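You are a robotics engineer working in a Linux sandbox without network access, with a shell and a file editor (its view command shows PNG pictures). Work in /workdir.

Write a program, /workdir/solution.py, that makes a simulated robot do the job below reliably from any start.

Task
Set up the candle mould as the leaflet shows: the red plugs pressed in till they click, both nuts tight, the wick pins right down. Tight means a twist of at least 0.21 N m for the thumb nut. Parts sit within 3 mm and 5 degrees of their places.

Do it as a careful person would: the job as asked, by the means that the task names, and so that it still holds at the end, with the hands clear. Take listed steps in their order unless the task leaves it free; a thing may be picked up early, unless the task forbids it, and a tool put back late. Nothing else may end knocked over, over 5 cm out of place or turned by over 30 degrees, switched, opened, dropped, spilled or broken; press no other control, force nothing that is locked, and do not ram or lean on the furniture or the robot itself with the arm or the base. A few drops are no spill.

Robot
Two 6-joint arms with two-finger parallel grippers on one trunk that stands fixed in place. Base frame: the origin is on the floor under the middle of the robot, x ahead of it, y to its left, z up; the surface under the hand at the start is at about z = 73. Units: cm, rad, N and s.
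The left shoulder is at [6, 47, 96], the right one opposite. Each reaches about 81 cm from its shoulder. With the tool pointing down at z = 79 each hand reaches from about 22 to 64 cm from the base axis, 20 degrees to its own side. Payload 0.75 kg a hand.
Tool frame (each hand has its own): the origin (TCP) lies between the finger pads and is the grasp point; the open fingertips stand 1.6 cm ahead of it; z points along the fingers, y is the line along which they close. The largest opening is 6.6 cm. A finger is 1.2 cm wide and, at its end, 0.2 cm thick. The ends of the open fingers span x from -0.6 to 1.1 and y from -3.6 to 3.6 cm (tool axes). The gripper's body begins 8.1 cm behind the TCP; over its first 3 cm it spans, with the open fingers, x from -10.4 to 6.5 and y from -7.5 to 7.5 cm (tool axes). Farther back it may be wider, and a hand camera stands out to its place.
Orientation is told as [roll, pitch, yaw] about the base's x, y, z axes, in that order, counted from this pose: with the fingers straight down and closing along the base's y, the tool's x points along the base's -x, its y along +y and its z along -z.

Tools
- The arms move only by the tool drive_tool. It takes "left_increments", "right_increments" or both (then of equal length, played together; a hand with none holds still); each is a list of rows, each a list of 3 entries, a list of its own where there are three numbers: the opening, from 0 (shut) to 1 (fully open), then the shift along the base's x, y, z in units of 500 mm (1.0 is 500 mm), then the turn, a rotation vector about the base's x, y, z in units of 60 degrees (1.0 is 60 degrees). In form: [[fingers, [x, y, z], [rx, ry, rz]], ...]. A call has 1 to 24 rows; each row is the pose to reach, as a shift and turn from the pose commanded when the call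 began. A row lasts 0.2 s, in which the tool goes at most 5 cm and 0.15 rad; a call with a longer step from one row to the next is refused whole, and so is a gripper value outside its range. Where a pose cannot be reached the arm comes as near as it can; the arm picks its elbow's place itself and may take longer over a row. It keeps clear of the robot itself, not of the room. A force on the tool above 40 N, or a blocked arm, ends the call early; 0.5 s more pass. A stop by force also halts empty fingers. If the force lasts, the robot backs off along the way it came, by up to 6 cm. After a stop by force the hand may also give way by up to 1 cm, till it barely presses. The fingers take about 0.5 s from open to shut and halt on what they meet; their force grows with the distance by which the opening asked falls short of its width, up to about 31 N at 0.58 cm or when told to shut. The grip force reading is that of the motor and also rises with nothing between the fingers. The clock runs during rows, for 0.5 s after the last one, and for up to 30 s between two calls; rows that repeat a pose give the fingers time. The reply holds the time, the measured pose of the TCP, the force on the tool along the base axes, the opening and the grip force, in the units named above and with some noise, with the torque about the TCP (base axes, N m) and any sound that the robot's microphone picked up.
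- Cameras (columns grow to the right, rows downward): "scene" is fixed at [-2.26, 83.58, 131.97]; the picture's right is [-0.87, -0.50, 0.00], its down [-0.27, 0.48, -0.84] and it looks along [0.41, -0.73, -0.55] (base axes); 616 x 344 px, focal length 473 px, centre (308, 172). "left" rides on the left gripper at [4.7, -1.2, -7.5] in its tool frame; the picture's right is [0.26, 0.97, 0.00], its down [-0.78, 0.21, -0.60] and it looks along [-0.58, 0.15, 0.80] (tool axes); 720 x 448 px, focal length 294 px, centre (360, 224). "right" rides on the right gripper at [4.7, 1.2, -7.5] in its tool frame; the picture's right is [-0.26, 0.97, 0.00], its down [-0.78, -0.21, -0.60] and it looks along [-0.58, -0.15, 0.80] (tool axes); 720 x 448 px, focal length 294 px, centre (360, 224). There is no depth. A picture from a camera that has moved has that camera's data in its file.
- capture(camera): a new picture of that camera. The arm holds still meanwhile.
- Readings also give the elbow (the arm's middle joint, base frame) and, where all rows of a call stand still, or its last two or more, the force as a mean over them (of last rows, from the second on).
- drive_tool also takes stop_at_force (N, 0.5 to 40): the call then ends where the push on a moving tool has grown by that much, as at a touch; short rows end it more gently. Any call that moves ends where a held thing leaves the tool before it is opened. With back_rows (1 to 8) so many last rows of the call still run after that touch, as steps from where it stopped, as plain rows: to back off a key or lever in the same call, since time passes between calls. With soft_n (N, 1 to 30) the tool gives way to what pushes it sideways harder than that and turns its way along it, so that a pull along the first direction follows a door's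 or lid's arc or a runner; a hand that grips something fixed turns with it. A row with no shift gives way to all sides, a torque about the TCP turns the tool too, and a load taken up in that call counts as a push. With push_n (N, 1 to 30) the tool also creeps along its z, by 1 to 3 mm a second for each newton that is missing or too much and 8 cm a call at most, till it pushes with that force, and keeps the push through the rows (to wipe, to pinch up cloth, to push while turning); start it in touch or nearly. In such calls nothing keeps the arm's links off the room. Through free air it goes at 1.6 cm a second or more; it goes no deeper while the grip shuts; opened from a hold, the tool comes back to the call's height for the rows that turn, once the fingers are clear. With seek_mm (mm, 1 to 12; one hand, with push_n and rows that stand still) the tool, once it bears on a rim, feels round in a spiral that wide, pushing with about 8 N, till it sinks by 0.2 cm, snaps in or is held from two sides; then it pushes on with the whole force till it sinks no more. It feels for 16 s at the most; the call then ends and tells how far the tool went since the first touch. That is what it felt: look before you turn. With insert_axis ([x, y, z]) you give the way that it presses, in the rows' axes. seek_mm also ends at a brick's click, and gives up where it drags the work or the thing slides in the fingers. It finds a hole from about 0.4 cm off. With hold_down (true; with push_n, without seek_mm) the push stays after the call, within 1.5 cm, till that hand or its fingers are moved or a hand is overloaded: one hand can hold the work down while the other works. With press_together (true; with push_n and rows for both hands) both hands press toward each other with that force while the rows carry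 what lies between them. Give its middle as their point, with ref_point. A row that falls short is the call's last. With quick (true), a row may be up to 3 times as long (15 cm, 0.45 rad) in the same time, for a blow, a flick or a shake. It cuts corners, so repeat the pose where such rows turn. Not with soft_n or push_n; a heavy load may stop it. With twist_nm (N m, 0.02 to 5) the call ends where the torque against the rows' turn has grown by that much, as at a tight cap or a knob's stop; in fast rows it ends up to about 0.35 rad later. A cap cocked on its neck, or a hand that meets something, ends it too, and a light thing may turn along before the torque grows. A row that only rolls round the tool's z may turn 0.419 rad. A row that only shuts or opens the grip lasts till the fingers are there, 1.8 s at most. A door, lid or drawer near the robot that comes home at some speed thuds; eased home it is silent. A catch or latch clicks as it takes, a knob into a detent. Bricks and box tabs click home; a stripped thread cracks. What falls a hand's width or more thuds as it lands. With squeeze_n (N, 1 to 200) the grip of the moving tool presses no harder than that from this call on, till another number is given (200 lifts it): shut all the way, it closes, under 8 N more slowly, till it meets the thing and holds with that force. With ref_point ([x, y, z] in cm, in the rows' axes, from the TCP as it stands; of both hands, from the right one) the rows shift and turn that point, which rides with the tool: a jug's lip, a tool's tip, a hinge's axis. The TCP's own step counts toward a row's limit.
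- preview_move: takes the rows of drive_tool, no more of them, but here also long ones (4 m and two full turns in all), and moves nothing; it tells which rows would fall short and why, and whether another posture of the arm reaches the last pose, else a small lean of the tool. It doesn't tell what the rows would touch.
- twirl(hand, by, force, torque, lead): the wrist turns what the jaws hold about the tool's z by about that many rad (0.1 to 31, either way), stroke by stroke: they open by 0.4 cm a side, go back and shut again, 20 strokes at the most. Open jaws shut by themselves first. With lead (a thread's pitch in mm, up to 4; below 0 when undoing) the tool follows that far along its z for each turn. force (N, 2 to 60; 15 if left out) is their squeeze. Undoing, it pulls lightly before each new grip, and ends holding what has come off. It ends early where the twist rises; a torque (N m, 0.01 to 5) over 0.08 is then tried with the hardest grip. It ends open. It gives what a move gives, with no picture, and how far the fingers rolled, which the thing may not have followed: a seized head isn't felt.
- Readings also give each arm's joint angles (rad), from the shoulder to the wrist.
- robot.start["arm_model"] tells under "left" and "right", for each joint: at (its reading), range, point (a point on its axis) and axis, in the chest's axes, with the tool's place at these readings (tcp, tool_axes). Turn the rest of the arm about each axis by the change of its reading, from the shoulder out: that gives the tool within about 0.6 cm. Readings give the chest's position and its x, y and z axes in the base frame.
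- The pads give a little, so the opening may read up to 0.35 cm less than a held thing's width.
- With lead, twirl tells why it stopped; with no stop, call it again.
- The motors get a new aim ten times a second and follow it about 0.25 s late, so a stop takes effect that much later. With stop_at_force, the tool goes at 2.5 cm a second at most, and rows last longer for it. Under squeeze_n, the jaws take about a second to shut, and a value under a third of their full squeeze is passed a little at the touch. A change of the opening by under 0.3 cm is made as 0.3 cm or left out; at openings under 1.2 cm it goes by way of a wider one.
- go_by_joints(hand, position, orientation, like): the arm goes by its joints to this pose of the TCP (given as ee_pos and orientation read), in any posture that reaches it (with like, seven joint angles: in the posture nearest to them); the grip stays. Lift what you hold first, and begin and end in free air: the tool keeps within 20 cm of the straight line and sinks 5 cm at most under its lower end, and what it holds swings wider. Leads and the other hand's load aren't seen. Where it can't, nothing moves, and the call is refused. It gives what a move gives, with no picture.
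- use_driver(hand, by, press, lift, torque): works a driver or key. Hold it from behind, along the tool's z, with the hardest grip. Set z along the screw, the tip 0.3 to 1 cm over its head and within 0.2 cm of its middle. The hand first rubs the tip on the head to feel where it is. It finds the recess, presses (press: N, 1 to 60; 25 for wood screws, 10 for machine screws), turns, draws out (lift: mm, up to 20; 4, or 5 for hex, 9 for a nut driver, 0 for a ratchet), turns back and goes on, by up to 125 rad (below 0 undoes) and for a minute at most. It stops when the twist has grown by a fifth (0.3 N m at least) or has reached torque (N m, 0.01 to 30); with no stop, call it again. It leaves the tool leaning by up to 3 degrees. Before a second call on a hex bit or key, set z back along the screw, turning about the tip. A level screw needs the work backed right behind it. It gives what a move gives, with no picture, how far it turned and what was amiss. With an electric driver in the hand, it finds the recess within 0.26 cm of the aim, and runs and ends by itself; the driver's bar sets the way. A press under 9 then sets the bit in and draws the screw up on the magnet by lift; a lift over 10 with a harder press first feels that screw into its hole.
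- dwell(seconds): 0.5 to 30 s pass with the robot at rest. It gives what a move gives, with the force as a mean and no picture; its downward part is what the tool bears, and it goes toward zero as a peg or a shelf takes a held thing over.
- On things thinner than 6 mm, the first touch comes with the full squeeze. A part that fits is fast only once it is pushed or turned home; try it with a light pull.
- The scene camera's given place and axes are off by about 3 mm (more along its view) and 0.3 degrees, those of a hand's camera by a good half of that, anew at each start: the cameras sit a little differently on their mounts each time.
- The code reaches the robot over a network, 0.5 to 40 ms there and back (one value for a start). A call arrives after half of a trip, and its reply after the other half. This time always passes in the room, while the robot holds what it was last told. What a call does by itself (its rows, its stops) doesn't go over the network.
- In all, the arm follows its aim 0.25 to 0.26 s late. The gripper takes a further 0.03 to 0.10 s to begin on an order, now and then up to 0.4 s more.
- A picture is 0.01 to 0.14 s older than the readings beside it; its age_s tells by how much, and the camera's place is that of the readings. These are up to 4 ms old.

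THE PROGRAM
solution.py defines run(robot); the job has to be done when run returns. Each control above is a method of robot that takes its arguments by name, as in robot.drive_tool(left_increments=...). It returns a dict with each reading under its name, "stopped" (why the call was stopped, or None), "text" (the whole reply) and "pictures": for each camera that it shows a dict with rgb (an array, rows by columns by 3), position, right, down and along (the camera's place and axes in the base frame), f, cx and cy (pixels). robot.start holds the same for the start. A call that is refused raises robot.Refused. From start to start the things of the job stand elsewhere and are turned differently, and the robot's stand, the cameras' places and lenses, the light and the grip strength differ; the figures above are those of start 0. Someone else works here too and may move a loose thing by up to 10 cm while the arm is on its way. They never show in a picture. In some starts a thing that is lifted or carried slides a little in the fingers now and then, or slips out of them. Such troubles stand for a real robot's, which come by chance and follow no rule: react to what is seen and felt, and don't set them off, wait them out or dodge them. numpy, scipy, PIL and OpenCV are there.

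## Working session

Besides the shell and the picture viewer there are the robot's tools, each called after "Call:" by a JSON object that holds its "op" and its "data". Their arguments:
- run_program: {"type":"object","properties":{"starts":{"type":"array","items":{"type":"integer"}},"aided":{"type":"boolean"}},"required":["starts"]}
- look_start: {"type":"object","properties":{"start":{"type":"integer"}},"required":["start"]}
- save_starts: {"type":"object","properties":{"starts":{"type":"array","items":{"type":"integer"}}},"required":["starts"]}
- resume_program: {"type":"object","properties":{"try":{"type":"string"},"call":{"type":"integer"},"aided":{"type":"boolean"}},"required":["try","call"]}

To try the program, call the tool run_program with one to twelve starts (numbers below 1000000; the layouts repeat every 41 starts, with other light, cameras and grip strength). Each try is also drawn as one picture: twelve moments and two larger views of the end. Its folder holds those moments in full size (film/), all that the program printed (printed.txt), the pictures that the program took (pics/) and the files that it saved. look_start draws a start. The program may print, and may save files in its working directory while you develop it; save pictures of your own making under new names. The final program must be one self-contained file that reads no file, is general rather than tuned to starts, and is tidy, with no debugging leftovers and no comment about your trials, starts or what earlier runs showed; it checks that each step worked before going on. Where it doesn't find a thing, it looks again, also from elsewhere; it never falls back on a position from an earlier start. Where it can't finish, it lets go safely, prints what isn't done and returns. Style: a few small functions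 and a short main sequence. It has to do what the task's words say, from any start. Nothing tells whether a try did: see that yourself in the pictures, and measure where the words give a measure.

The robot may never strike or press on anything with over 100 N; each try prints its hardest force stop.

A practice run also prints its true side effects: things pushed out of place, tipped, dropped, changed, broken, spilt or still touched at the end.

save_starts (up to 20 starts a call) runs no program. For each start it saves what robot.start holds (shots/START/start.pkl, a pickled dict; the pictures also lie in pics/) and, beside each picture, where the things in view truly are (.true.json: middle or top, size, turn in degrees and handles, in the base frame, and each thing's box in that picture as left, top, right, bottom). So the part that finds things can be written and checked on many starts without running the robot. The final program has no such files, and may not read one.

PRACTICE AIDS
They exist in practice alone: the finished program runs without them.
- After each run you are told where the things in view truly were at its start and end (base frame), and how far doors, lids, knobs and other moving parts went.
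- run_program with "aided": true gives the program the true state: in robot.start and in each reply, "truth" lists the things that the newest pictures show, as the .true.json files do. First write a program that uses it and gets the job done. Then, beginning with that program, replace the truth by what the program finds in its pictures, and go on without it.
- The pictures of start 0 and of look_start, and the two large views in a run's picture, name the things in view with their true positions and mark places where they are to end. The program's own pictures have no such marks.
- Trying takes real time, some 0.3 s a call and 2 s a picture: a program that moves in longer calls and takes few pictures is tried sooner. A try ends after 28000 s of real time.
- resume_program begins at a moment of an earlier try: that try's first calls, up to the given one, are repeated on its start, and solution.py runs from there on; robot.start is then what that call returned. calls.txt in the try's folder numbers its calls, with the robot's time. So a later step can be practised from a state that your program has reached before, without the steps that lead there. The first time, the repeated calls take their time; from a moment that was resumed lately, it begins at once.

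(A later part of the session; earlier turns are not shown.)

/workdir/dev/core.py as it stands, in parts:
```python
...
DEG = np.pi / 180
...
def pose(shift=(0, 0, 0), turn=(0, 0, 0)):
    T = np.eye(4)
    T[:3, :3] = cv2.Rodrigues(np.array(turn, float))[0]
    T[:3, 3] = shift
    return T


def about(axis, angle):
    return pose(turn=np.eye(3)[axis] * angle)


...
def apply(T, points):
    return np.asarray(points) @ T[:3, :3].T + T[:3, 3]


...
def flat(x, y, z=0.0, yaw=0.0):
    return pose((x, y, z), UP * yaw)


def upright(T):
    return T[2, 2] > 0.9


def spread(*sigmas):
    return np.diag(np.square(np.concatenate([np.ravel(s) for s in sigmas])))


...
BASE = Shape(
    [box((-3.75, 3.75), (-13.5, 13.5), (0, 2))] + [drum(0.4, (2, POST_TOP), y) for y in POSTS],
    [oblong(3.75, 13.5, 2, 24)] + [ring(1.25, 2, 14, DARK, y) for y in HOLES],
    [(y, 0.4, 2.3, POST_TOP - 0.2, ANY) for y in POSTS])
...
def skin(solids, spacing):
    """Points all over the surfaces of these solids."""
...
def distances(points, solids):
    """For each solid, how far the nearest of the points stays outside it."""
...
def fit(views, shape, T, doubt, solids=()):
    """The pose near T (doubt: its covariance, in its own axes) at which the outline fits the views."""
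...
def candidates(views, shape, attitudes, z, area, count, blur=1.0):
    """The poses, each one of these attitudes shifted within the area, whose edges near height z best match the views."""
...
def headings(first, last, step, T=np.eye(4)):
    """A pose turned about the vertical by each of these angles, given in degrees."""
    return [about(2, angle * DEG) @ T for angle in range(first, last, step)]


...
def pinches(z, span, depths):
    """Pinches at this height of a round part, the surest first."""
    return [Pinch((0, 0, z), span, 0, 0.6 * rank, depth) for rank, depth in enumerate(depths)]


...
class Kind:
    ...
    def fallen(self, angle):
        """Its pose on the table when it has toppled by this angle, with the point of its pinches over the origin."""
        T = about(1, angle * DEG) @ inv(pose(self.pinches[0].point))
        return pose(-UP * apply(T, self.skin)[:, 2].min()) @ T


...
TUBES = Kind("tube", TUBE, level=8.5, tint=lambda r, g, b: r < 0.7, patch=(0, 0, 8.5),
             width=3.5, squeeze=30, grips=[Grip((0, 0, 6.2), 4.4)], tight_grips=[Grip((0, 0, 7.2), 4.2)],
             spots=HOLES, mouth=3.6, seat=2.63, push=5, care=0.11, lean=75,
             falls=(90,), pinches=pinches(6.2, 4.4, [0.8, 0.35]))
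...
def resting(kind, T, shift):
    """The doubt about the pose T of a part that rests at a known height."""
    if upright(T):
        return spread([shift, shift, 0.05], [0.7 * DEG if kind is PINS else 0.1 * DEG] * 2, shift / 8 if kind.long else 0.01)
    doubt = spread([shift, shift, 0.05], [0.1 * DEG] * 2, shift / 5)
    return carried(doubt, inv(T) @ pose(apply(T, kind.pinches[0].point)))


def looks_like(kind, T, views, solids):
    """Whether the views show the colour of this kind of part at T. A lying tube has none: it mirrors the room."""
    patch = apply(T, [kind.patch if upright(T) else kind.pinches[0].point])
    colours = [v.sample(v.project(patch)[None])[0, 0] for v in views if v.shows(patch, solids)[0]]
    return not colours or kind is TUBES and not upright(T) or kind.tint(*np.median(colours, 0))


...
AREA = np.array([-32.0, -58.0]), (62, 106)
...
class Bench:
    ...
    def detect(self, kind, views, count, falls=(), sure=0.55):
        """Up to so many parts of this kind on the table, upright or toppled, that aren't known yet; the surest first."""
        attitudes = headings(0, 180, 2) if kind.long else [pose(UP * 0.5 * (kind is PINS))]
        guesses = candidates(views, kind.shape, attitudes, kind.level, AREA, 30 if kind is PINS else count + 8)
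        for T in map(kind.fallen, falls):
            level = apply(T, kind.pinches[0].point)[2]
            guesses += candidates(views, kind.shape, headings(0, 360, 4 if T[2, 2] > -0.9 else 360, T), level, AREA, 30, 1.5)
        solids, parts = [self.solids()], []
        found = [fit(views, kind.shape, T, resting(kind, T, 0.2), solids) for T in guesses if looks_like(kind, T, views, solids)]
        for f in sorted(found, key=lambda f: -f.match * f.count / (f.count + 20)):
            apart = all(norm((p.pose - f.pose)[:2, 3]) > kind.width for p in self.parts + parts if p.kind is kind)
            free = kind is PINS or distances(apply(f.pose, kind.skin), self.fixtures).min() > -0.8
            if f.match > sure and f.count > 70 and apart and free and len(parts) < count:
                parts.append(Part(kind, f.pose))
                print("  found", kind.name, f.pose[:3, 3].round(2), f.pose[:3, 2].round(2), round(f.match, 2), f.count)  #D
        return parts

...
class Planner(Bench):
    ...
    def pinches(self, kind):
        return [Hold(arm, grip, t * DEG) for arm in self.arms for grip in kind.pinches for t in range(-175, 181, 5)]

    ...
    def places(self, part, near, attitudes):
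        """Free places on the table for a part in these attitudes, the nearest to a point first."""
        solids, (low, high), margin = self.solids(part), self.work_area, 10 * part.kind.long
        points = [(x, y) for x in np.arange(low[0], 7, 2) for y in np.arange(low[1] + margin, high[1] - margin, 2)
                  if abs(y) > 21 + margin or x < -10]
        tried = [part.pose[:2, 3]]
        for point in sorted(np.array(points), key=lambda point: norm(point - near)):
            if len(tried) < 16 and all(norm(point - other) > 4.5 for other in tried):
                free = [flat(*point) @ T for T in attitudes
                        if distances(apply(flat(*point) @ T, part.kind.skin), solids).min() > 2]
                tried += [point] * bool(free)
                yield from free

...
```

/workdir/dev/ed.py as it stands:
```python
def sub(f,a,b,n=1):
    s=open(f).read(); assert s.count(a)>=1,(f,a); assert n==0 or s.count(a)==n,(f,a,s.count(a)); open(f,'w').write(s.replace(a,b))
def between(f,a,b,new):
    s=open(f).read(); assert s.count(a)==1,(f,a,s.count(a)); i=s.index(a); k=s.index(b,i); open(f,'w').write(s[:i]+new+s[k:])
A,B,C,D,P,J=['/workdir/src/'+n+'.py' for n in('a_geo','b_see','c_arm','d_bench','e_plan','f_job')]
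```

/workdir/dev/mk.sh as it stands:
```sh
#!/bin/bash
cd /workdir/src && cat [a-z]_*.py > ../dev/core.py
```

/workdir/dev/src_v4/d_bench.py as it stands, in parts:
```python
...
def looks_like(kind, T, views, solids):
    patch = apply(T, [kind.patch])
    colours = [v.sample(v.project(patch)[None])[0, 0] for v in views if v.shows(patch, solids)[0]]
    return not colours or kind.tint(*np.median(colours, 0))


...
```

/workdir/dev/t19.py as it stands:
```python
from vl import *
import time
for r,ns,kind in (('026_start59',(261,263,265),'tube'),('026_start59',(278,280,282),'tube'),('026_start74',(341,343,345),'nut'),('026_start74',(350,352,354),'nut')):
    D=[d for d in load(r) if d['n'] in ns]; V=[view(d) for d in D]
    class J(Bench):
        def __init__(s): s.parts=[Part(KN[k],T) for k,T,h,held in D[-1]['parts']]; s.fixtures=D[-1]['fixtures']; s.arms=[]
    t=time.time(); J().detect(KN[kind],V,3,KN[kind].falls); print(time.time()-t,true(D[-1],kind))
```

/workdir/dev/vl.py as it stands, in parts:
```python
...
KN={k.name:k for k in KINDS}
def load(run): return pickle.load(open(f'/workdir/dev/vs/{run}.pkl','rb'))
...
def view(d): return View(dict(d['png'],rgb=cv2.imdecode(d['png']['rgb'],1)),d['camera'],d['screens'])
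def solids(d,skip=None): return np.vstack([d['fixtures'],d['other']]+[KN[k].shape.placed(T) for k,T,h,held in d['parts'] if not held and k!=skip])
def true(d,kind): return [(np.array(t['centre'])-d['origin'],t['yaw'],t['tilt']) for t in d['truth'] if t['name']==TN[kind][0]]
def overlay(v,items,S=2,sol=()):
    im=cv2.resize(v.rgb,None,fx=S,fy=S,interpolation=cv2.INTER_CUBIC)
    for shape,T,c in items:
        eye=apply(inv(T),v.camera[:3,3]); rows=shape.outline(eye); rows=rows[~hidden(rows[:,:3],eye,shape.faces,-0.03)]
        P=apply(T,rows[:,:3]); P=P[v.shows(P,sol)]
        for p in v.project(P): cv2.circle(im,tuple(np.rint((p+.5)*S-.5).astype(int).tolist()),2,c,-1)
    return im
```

```bash
cd /workdir/dev; python - <<'E'
from ed import *
sub(D,"patch = apply(T, [kind.patch if upright(T) else kind.pinches[0].point])","patch = apply(T, [kind.patch])")
E
bash mk.sh; cat > t20.py <<'E'
from vl import *
D=[d for d in load('026_start59') if d['n'] in (261,263,265)]; V=[view(d) for d in D]; k=TUBES; T=k.fallen(90)
G=candidates(V,k.shape,headings(0,360,4,T),1.75,AREA,30,1.5)
for g in G[:30]:
    f=fit(V,k.shape,g,resting(k,g,.2),[solids(D[-1])]); print(apply(g,(0,0,4.25)),g[:2,2],round(f.match,2),f.count)
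g=flat(-20.9,-22.8,1.75,75*DEG)@about(1,np.pi/2)@pose((0,0,-4.25)); f=fit(V,k.shape,g,resting(k,g,.2),[solids(D[-1])]); print(f.match,f.count)
cv2.imwrite('../v/a.png',np.vstack([overlay(v,[(k.shape,g,(255,0,0))],1) for v in V])[...,::-1])
E
python t20.py
```

```text
[-19.03  -4.15   1.75] [-0.03 -1.  ] 0.43 224
[ 4.07 26.9   1.75] [-0.03  1.  ] 0.35 109
[ 13.05 -11.04   1.75] [-0.1   0.99] 0.55 109
[ 13.23 -13.45   1.75] [ 0.03 -1.  ] 0.33 45
[ 13.1  -11.06   1.75] [ 0.1  -0.99] 0.43 141
[-20.22  -7.45   1.75] [ 0.03 -1.  ] 0.46 260
[ 1.22 26.75  1.75] [-0.03  1.  ] 0.33 110
[2.9  5.55 1.75] [-0.67 -0.74] 0.0 0
[-18.88   6.2    1.75] [-0.03  1.  ] 0.51 95
[  0.7  -11.79   1.75] [-1.    0.07] 0.3 157
[-3.25 -9.56  1.75] [ 0.1  -0.99] 0.47 171
[ 26.2  -20.2    1.75] [1. 0.] 0.45 42
[-3.07  9.71  1.75] [0.24 0.97] 0.34 88
[-20.45  29.3    1.75] [-1.  0.] 0.46 64
[-20.19 -22.57   1.75] [0.17 0.98] 0.51 194
[ 26.2  -20.2    1.75] [-1.  0.] 0.32 80
[3.   5.65 1.75] [0.67 0.74] 0.0 0
[-20.23  -4.45   1.75] [-0.03  1.  ] 0.43 115
[-17.07 -47.8    1.75] [ 0.03 -1.  ] 0.47 56
[ 6.3  15.1   1.75] [0.67 0.74] 0.0 0
[ 9.45 27.85  1.75] [0.44 0.9 ] 0.29 64
[-21.78 -22.96   1.75] [-0.24 -0.97] 0.52 148
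[ 7.5  27.06  1.75] [-0.1   0.99] 0.16 61
[17.07 16.99  1.75] [0.37 0.93] 0.0 0
[-23.49 -21.97   1.75] [0.17 0.98] 0.35 183
[20.87  0.65  1.75] [-0.03  1.  ] 0.0 0
[11.84 15.02  1.75] [-0.56 -0.83] 0.0 0
[-23.07 -17.35   1.75] [0.03 1.  ] 0.37 186
[0.65 8.7  1.75] [-0.67 -0.74] 0.49 52
[-23.73 -22.36   1.75] [-0.24 -0.97] 0.39 137
0.7772957098215146 190
```

View /workdir/v/a.png

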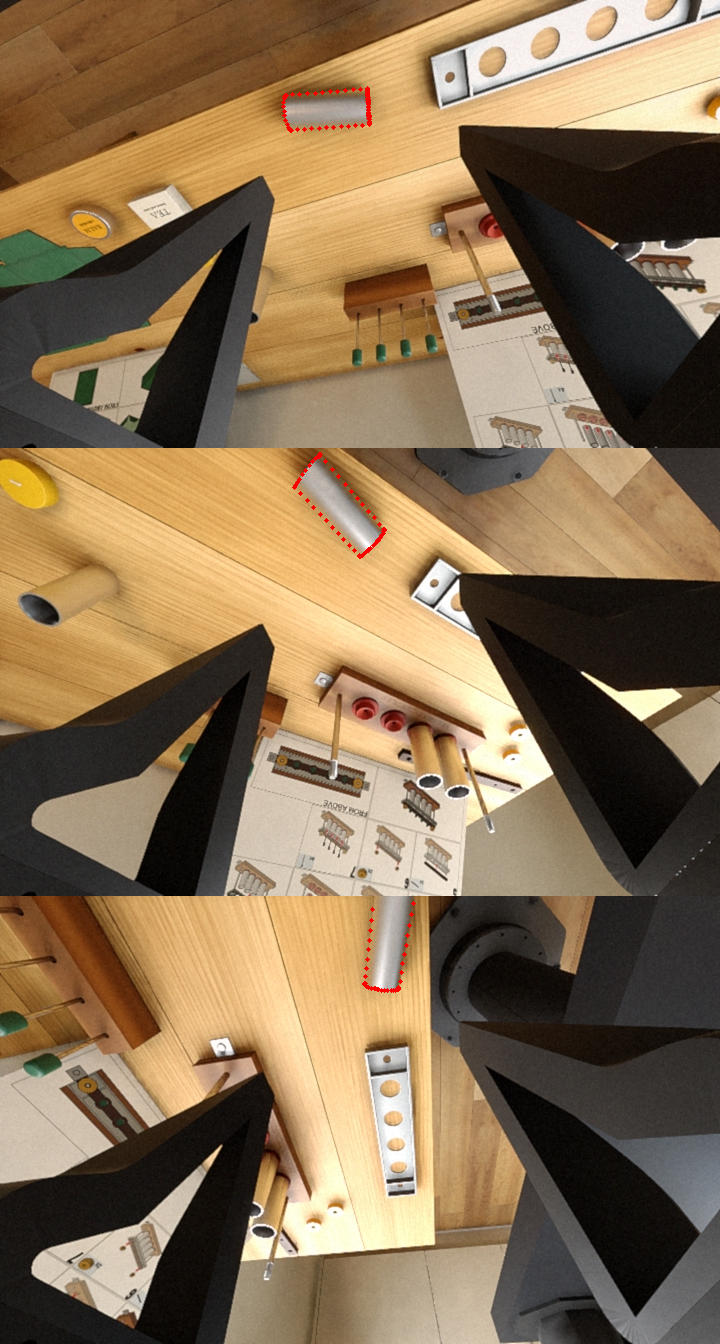

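```bash
cd /workdir/dev; cat > t20.py <<'E'
from vl import *
DD=load('026_start59')
for d in DD:
    if not 255<d['n']<336: continue
    v=view(d); out=[]
    for k,T,h,held in d['parts']:
        if k in('pan','bar') or k=='tube' and not h:
            f=fit([v],KN[k].shape,T,resting(KN[k],T,.3),[BASE.faces]); 
            if f.count>25: out.append((k,(f.pose-T)[:2,3].round(2),round(f.match,2),f.count))
    for c,yaw,tilt in true(d,'tube'):
        if tilt==90:
            k=TUBES; g=flat(*c[:2],1.75,(yaw+90)*DEG)@about(1,np.pi/2)@pose((0,0,-4.25)); f=fit([v],k.shape,g,resting(k,g,.4),[solids(d)]); out.append(('LYING',c,yaw,(apply(f.pose,(0,0,4.25))-c)[:2],round(f.match,2),f.count))
    b=fit([v],BASE,np.eye(4),spread([.03]*3,[.001]*3))
    print(d['n'],d['side'],round(b.match,2),b.count,out)
E
python t20.py | sed 's/np.float64//g; s/array//g'
```

```text
261 right 0.91 52 [('pan', ([0.03, 0.  ]), (1.0), 98), ('LYING', ([-20.9, -22.8,   1.7]), -15.0, ([-0.05,  0.02]), (0.76), 93)]
263 right 0.7 176 [('tube', ([-0.01, -0.01]), (0.69), 98), ('pan', ([0.04, 0.  ]), (1.0), 31), ('bar', ([0.07, 0.06]), (0.72), 121), ('LYING', ([-20.9, -22.8,   1.7]), -15.0, ([-0.06,  0.  ]), (0.74), 57)]
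265 right 0.65 92 [('pan', ([ 0.01, -0.01]), (0.95), 131), ('bar', ([-0.07, -0.03]), (0.78), 64), ('LYING', ([-20.9, -22.8,   1.7]), -15.0, ([-0.05, -0.01]), (0.83), 39)]
267 right 0.0 0 [('tube', ([-0.03, -0.02]), (0.93), 97), ('LYING', ([-20.9, -22.8,   1.7]), -15.0, ([0., 0.]), (0.0), 0)]
278 right 0.0 0 [('LYING', ([  6. , -39.7,   1.7]), 120.0, ([ 0.02, -0.1 ]), (0.8), 90), ('LYING', ([-20.9, -22.8,   1.7]), -15.0, ([0., 0.]), (0.0), 0)]
280 right 1.0 5 [('LYING', ([  6. , -39.7,   1.7]), 120.0, ([ 0.02, -0.06]), (0.78), 97), ('LYING', ([-20.9, -22.8,   1.7]), -15.0, ([0., 0.]), (0.0), 0)]
282 right 0.0 0 [('LYING', ([  6. , -39.7,   1.7]), 120.0, ([ 0.01, -0.03]), (0.7), 97), ('LYING', ([-20.9, -22.8,   1.7]), -15.0, ([-0.1 , -0.04]), (0.76), 44)]
286 left 0.55 131 [('bar', ([-0.01, -0.01]), (0.82), 119), ('tube', ([-0.43, -0.1 ]), (0.25), 84), ('LYING', ([  6. , -39.7,   1.7]), 120.0, ([0., 0.]), (0.0), 0), ('LYING', ([-20.9, -22.8,   1.7]), -15.0, ([-0.03, -0.08]), (0.91), 33)]
288 left 0.54 172 [('pan', ([-0.08, -0.08]), (0.74), 72), ('bar', ([-0.02,  0.  ]), (0.97), 68), ('tube', ([-0.22,  0.02]), (0.26), 97), ('LYING', ([  6. , -39.7,   1.7]), 120.0, ([-0.14,  0.64]), (0.63), 30), ('LYING', ([-20.9, -22.8,   1.7]), -15.0, ([-0.22,  0.23]), (0.43), 19)]
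290 left 0.61 166 [('pan', ([-0.08, -0.07]), (0.99), 68), ('bar', ([-0.01, -0.03]), (0.96), 77), ('tube', ([0.62, 0.15]), (0.28), 97), ('LYING', ([  6. , -39.7,   1.7]), 120.0, ([ 0.14, -0.26]), (0.76), 25), ('LYING', ([-20.9, -22.8,   1.7]), -15.0, ([0., 0.]), (0.0), 0)]
292 left 0.42 112 [('bar', ([ 0.01, -0.01]), (0.92), 66), ('tube', ([0.59, 0.22]), (0.31), 98), ('LYING', ([  6. , -39.7,   1.7]), 120.0, ([0., 0.]), (0.0), 0), ('LYING', ([-20.9, -22.8,   1.7]), -15.0, ([0., 0.]), (0.0), 0)]
294 left 0.52 130 [('bar', ([ 0.02, -0.03]), (0.79), 126), ('tube', ([0.71, 0.01]), (0.4), 97), ('LYING', ([  6. , -39.7,   1.7]), 120.0, ([0., 0.]), (0.0), 0), ('LYING', ([-20.9, -22.8,   1.7]), -15.0, ([0., 0.]), (0.0), 0)]
296 left 0.53 135 [('pan', ([ 0.01, -0.  ]), (0.99), 136), ('bar', ([ 0.02, -0.01]), (0.68), 62), ('tube', ([0.01, 0.28]), (0.39), 97), ('LYING', ([  6. , -39.7,   1.7]), 120.0, ([0., 0.]), (0.0), 0), ('LYING', ([-20.9, -22.8,   1.7]), -15.0, ([-0.07, -0.08]), (0.76), 88)]
298 left 0.85 28 [('pan', ([ 0.  , -0.02]), (0.92), 112), ('bar', ([ 0.02, -0.02]), (0.99), 105), ('tube', ([0.07, 0.02]), (0.23), 98), ('LYING', ([  6. , -39.7,   1.7]), 120.0, ([0., 0.]), (0.0), 0), ('LYING', ([-20.9, -22.8,   1.7]), -15.0, ([0., 0.]), (0.0), 0)]
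300 left 0.61 165 [('bar', ([-0.03, -0.  ]), (0.89), 134), ('tube', ([-0.71, -0.18]), (0.32), 98), ('LYING', ([  6. , -39.7,   1.7]), 120.0, ([-0.3 ,  1.05]), (0.92), 24), ('LYING', ([-20.9, -22.8,   1.7]), -15.0, ([-0.05,  0.03]), (0.66), 97)]
302 left 0.5 73 [('bar', ([0.01, 0.02]), (0.94), 80), ('LYING', ([  6. , -39.7,   1.7]), 120.0, ([0., 0.]), (0.0), 0), ('LYING', ([-20.9, -22.8,   1.7]), -15.0, ([0., 0.]), (0.0), 0)]
304 left 0.83 21 [('bar', ([0.03, 0.  ]), (0.98), 129), ('tube', ([0.09, 0.88]), (0.26), 97), ('LYING', ([  6. , -39.7,   1.7]), 120.0, ([0., 0.]), (0.0), 0), ('LYING', ([-20.9, -22.8,   1.7]), -15.0, ([0., 0.]), (0.0), 0)]
306 left 1.0 5 [('bar', ([-0.02, -0.05]), (0.91), 33), ('LYING', ([  6. , -39.7,   1.7]), 120.0, ([0., 0.]), (0.0), 0), ('LYING', ([-20.9, -22.8,   1.7]), -15.0, ([0., 0.]), (0.0), 0)]
309 right 0.69 128 [('bar', ([0.28, 0.08]), (0.57), 67), ('tube', ([-1.04,  0.41]), (0.39), 97), ('LYING', ([  6. , -39.7,   1.7]), 120.0, ([0., 0.]), (0.0), 0), ('LYING', ([-20.9, -22.8,   1.7]), -15.0, ([0., 0.]), (0.0), 0)]
311 right 0.58 171 [('pan', ([-0.02, -0.06]), (0.87), 71), ('bar', ([-0.1 ,  0.01]), (0.82), 121), ('tube', ([-0.05, -0.21]), (0.32), 98), ('LYING', ([  6. , -39.7,   1.7]), 120.0, ([0., 0.]), (0.0), 0), ('LYING', ([-20.9, -22.8,   1.7]), -15.0, ([0., 0.]), (0.0), 0)]
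313 right 0.61 167 [('pan', ([-0.01, -0.03]), (0.97), 65), ('bar', ([-0.07,  0.08]), (0.94), 134), ('tube', ([0.58, 0.36]), (0.35), 98), ('LYING', ([  6. , -39.7,   1.7]), 120.0, ([0., 0.]), (0.0), 0), ('LYING', ([-20.9, -22.8,   1.7]), -15.0, ([0., 0.]), (0.0), 0)]
315 right 0.69 97 [('bar', ([-0.06,  0.06]), (1.0), 37), ('tube', ([-0.08,  0.04]), (0.28), 79), ('LYING', ([  6. , -39.7,   1.7]), 120.0, ([0., 0.]), (0.0), 0), ('LYING', ([-20.9, -22.8,   1.7]), -15.0, ([0., 0.]), (0.0), 0)]
317 right 0.6 121 [('bar', ([0.33, 0.19]), (0.28), 49), ('tube', ([ 0.52, -0.31]), (0.41), 97), ('LYING', ([  6. , -39.7,   1.7]), 120.0, ([ 0.02, -0.02]), (0.82), 55), ('LYING', ([-20.9, -22.8,   1.7]), -15.0, ([0., 0.]), (0.0), 0)]
319 right 0.64 168 [('pan', ([0.01, 0.02]), (1.0), 136), ('bar', ([-0.02,  0.09]), (0.44), 60), ('tube', ([ 0.74, -0.9 ]), (0.42), 97), ('LYING', ([  6. , -39.7,   1.7]), 120.0, ([0.06, 0.11]), (0.67), 74), ('LYING', ([-20.9, -22.8,   1.7]), -15.0, ([-0.04, -0.03]), (0.71), 94)]
321 right 0.98 43 [('pan', ([-0.03, -0.05]), (1.0), 91), ('LYING', ([  6. , -39.7,   1.7]), 120.0, ([ 0.07, -0.03]), (0.94), 21), ('LYING', ([-20.9, -22.8,   1.7]), -15.0, ([-0.03, -0.06]), (0.82), 55)]
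323 right 0.69 164 [('pan', ([ 0.02, -0.29]), (0.87), 54), ('bar', ([-0.02,  0.08]), (0.96), 134), ('tube', ([ 0.59, -0.51]), (0.29), 98), ('LYING', ([  6. , -39.7,   1.7]), 120.0, ([ 0.13, -0.07]), (0.67), 3), ('LYING', ([-20.9, -22.8,   1.7]), -15.0, ([-0.06, -0.05]), (0.94), 31)]
325 right 0.53 43 [('LYING', ([  6. , -39.7,   1.7]), 120.0, ([ 0.04, -0.12]), (0.86), 84), ('LYING', ([-20.9, -22.8,   1.7]), -15.0, ([0., 0.]), (0.0), 0)]
327 right 0.95 19 [('bar', ([-0.01, -0.02]), (1.0), 36), ('LYING', ([  6. , -39.7,   1.7]), 120.0, ([-0.  , -0.06]), (0.88), 46), ('LYING', ([-20.9, -22.8,   1.7]), -15.0, ([0., 0.]), (0.0), 0)]
329 right 0.8 5 [('LYING', ([  6. , -39.7,   1.7]), 120.0, ([ 0.06, -0.05]), (0.77), 97), ('LYING', ([-20.9, -22.8,   1.7]), -15.0, ([0., 0.]), (0.0), 0)]
331 right 0.62 163 [('bar', ([-0.01, -0.01]), (0.81), 109), ('LYING', ([  6. , -39.7,   1.7]), 120.0, ([ 0.05, -0.04]), (0.62), 46), ('LYING', ([-20.9, -22.8,   1.7]), -15.0, ([-0.04,  0.01]), (0.82), 4)]
333 right 0.64 134 [('bar', ([-0.01,  0.06]), (0.75), 84), ('LYING', ([  6. , -39.7,   1.7]), 120.0, ([0., 0.]), (0.0), 0), ('LYING', ([-20.9, -22.8,   1.7]), -15.0, ([0., 0.]), (0.0), 0)]
335 right 0.58 157 [('pan', ([-0.  , -0.05]), (0.82), 65), ('bar', ([-0.02,  0.06]), (0.9), 134), ('LYING', ([  6. , -39.7,   1.7]), 120.0, ([0., 0.]), (0.0), 0), ('LYING', ([-20.9, -22.8,   1.7]), -15.0, ([0., 0.]), (0.0), 0)]
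```

```bash
cd /workdir/dev; python - <<'E'
from ed import *
sub(D,"fit(views, kind.shape, T, resting(kind, T, 0.2), solids) for T in guesses","fit(views, kind.shape, T, resting(kind, T, 0.2 if upright(T) else 0.5), solids) for T in guesses")
sub(P,'''                free = [flat(*point) @ T for T in attitudes
                        if distances(apply(flat(*point) @ T, part.kind.skin), solids).min() > 2]
''','''                free = [T for T in flat(*point) @ np.array(attitudes) for skin in [apply(T, part.kind.skin)]
                        if skin[:, 0].min() > low[0] - 3 and distances(skin, solids).min() > 2]
''')
E
bash mk.sh; python t19.py
```

```text
  found tube [-22.08 -26.89   1.73] [0.27 0.96 0.  ] 0.77 191
  found tube [ 8.55 10.04 -0.  ] [0. 0. 1.] 0.63 78
  found tube [-18.72   1.54   1.75] [0. 1. 0.] 0.57 97
3.399397611618042 [(array([ -0.3, -43.2,   4.2]), -169.0, 0), (array([-20.9, -22.8,   1.7]), -15.0, 90), (array([0.1, 2.5, 6.9]), 165.0, 0), (array([0. , 7.5, 6.9]), 167.0, 0)]
  found tube [  2.32 -41.91   1.77] [0.86 0.5  0.  ] 0.83 178
  found tube [  9.68 -37.63   1.78] [-0.86 -0.5  -0.  ] 0.76 284
  found tube [-19.87 -18.65   1.75] [-0.26 -0.96 -0.  ] 0.69 83
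3.300687551498413 [(array([  6. , -39.7,   1.7]), 120.0, 90), (array([-20.9, -22.8,   1.7]), -15.0, 90), (array([0.1, 2.5, 6.9]), 165.0, 0), (array([0. , 7.5, 6.9]), 167.0, 0)]
  found nut [-11.99   1.91   1.51] [-0. -0. -1.] 0.89 250
2.974994659423828 [(array([ 6.4, 21. ,  0.7]), -101.0, 0), (array([-12. ,   1.9,   0.7]), -100.0, 180)]
  found nut [-11.99   1.9    1.53] [-0.  0. -1.] 0.9 250
2.780150890350342 [(array([ 6.4, 21. ,  0.7]), -101.0, 0), (array([-12. ,   1.9,   0.7]), -100.0, 180)]
```

```bash
cd /workdir/dev; python - <<'E'
from ed import *
sub(D,"apart = all(norm((p.pose - f.pose)[:2, 3]) > kind.width for","apart = all(norm((p.pose - f.pose)[:2] @ np.r_[kind.skin.mean(0), 1]) > kind.width for")
E
bash mk.sh; python t19.py; cp sol_drop.py ../solution.py; cp core.py core_027.py
```

```text
  found tube [-22.08 -26.89   1.73] [0.27 0.96 0.  ] 0.77 191
  found tube [ 8.55 10.04 -0.  ] [0. 0. 1.] 0.63 78
  found tube [-18.72   1.54   1.75] [0. 1. 0.] 0.57 97
4.020325183868408 [(array([ -0.3, -43.2,   4.2]), -169.0, 0), (array([-20.9, -22.8,   1.7]), -15.0, 90), (array([0.1, 2.5, 6.9]), 165.0, 0), (array([0. , 7.5, 6.9]), 167.0, 0)]
  found tube [  2.32 -41.91   1.77] [0.86 0.5  0.  ] 0.83 178
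  found tube [-19.87 -18.65   1.75] [-0.26 -0.96 -0.  ] 0.69 83
3.5008983612060547 [(array([  6. , -39.7,   1.7]), 120.0, 90), (array([-20.9, -22.8,   1.7]), -15.0, 90), (array([0.1, 2.5, 6.9]), 165.0, 0), (array([0. , 7.5, 6.9]), 167.0, 0)]
  found nut [-11.99   1.91   1.51] [-0. -0. -1.] 0.89 250
3.2725870609283447 [(array([ 6.4, 21. ,  0.7]), -101.0, 0), (array([-12. ,   1.9,   0.7]), -100.0, 180)]
  found nut [-11.99   1.9    1.53] [-0.  0. -1.] 0.9 250
2.845404624938965 [(array([ 6.4, 21. ,  0.7]), -101.0, 0), (array([-12. ,   1.9,   0.7]), -100.0, 180)]
```

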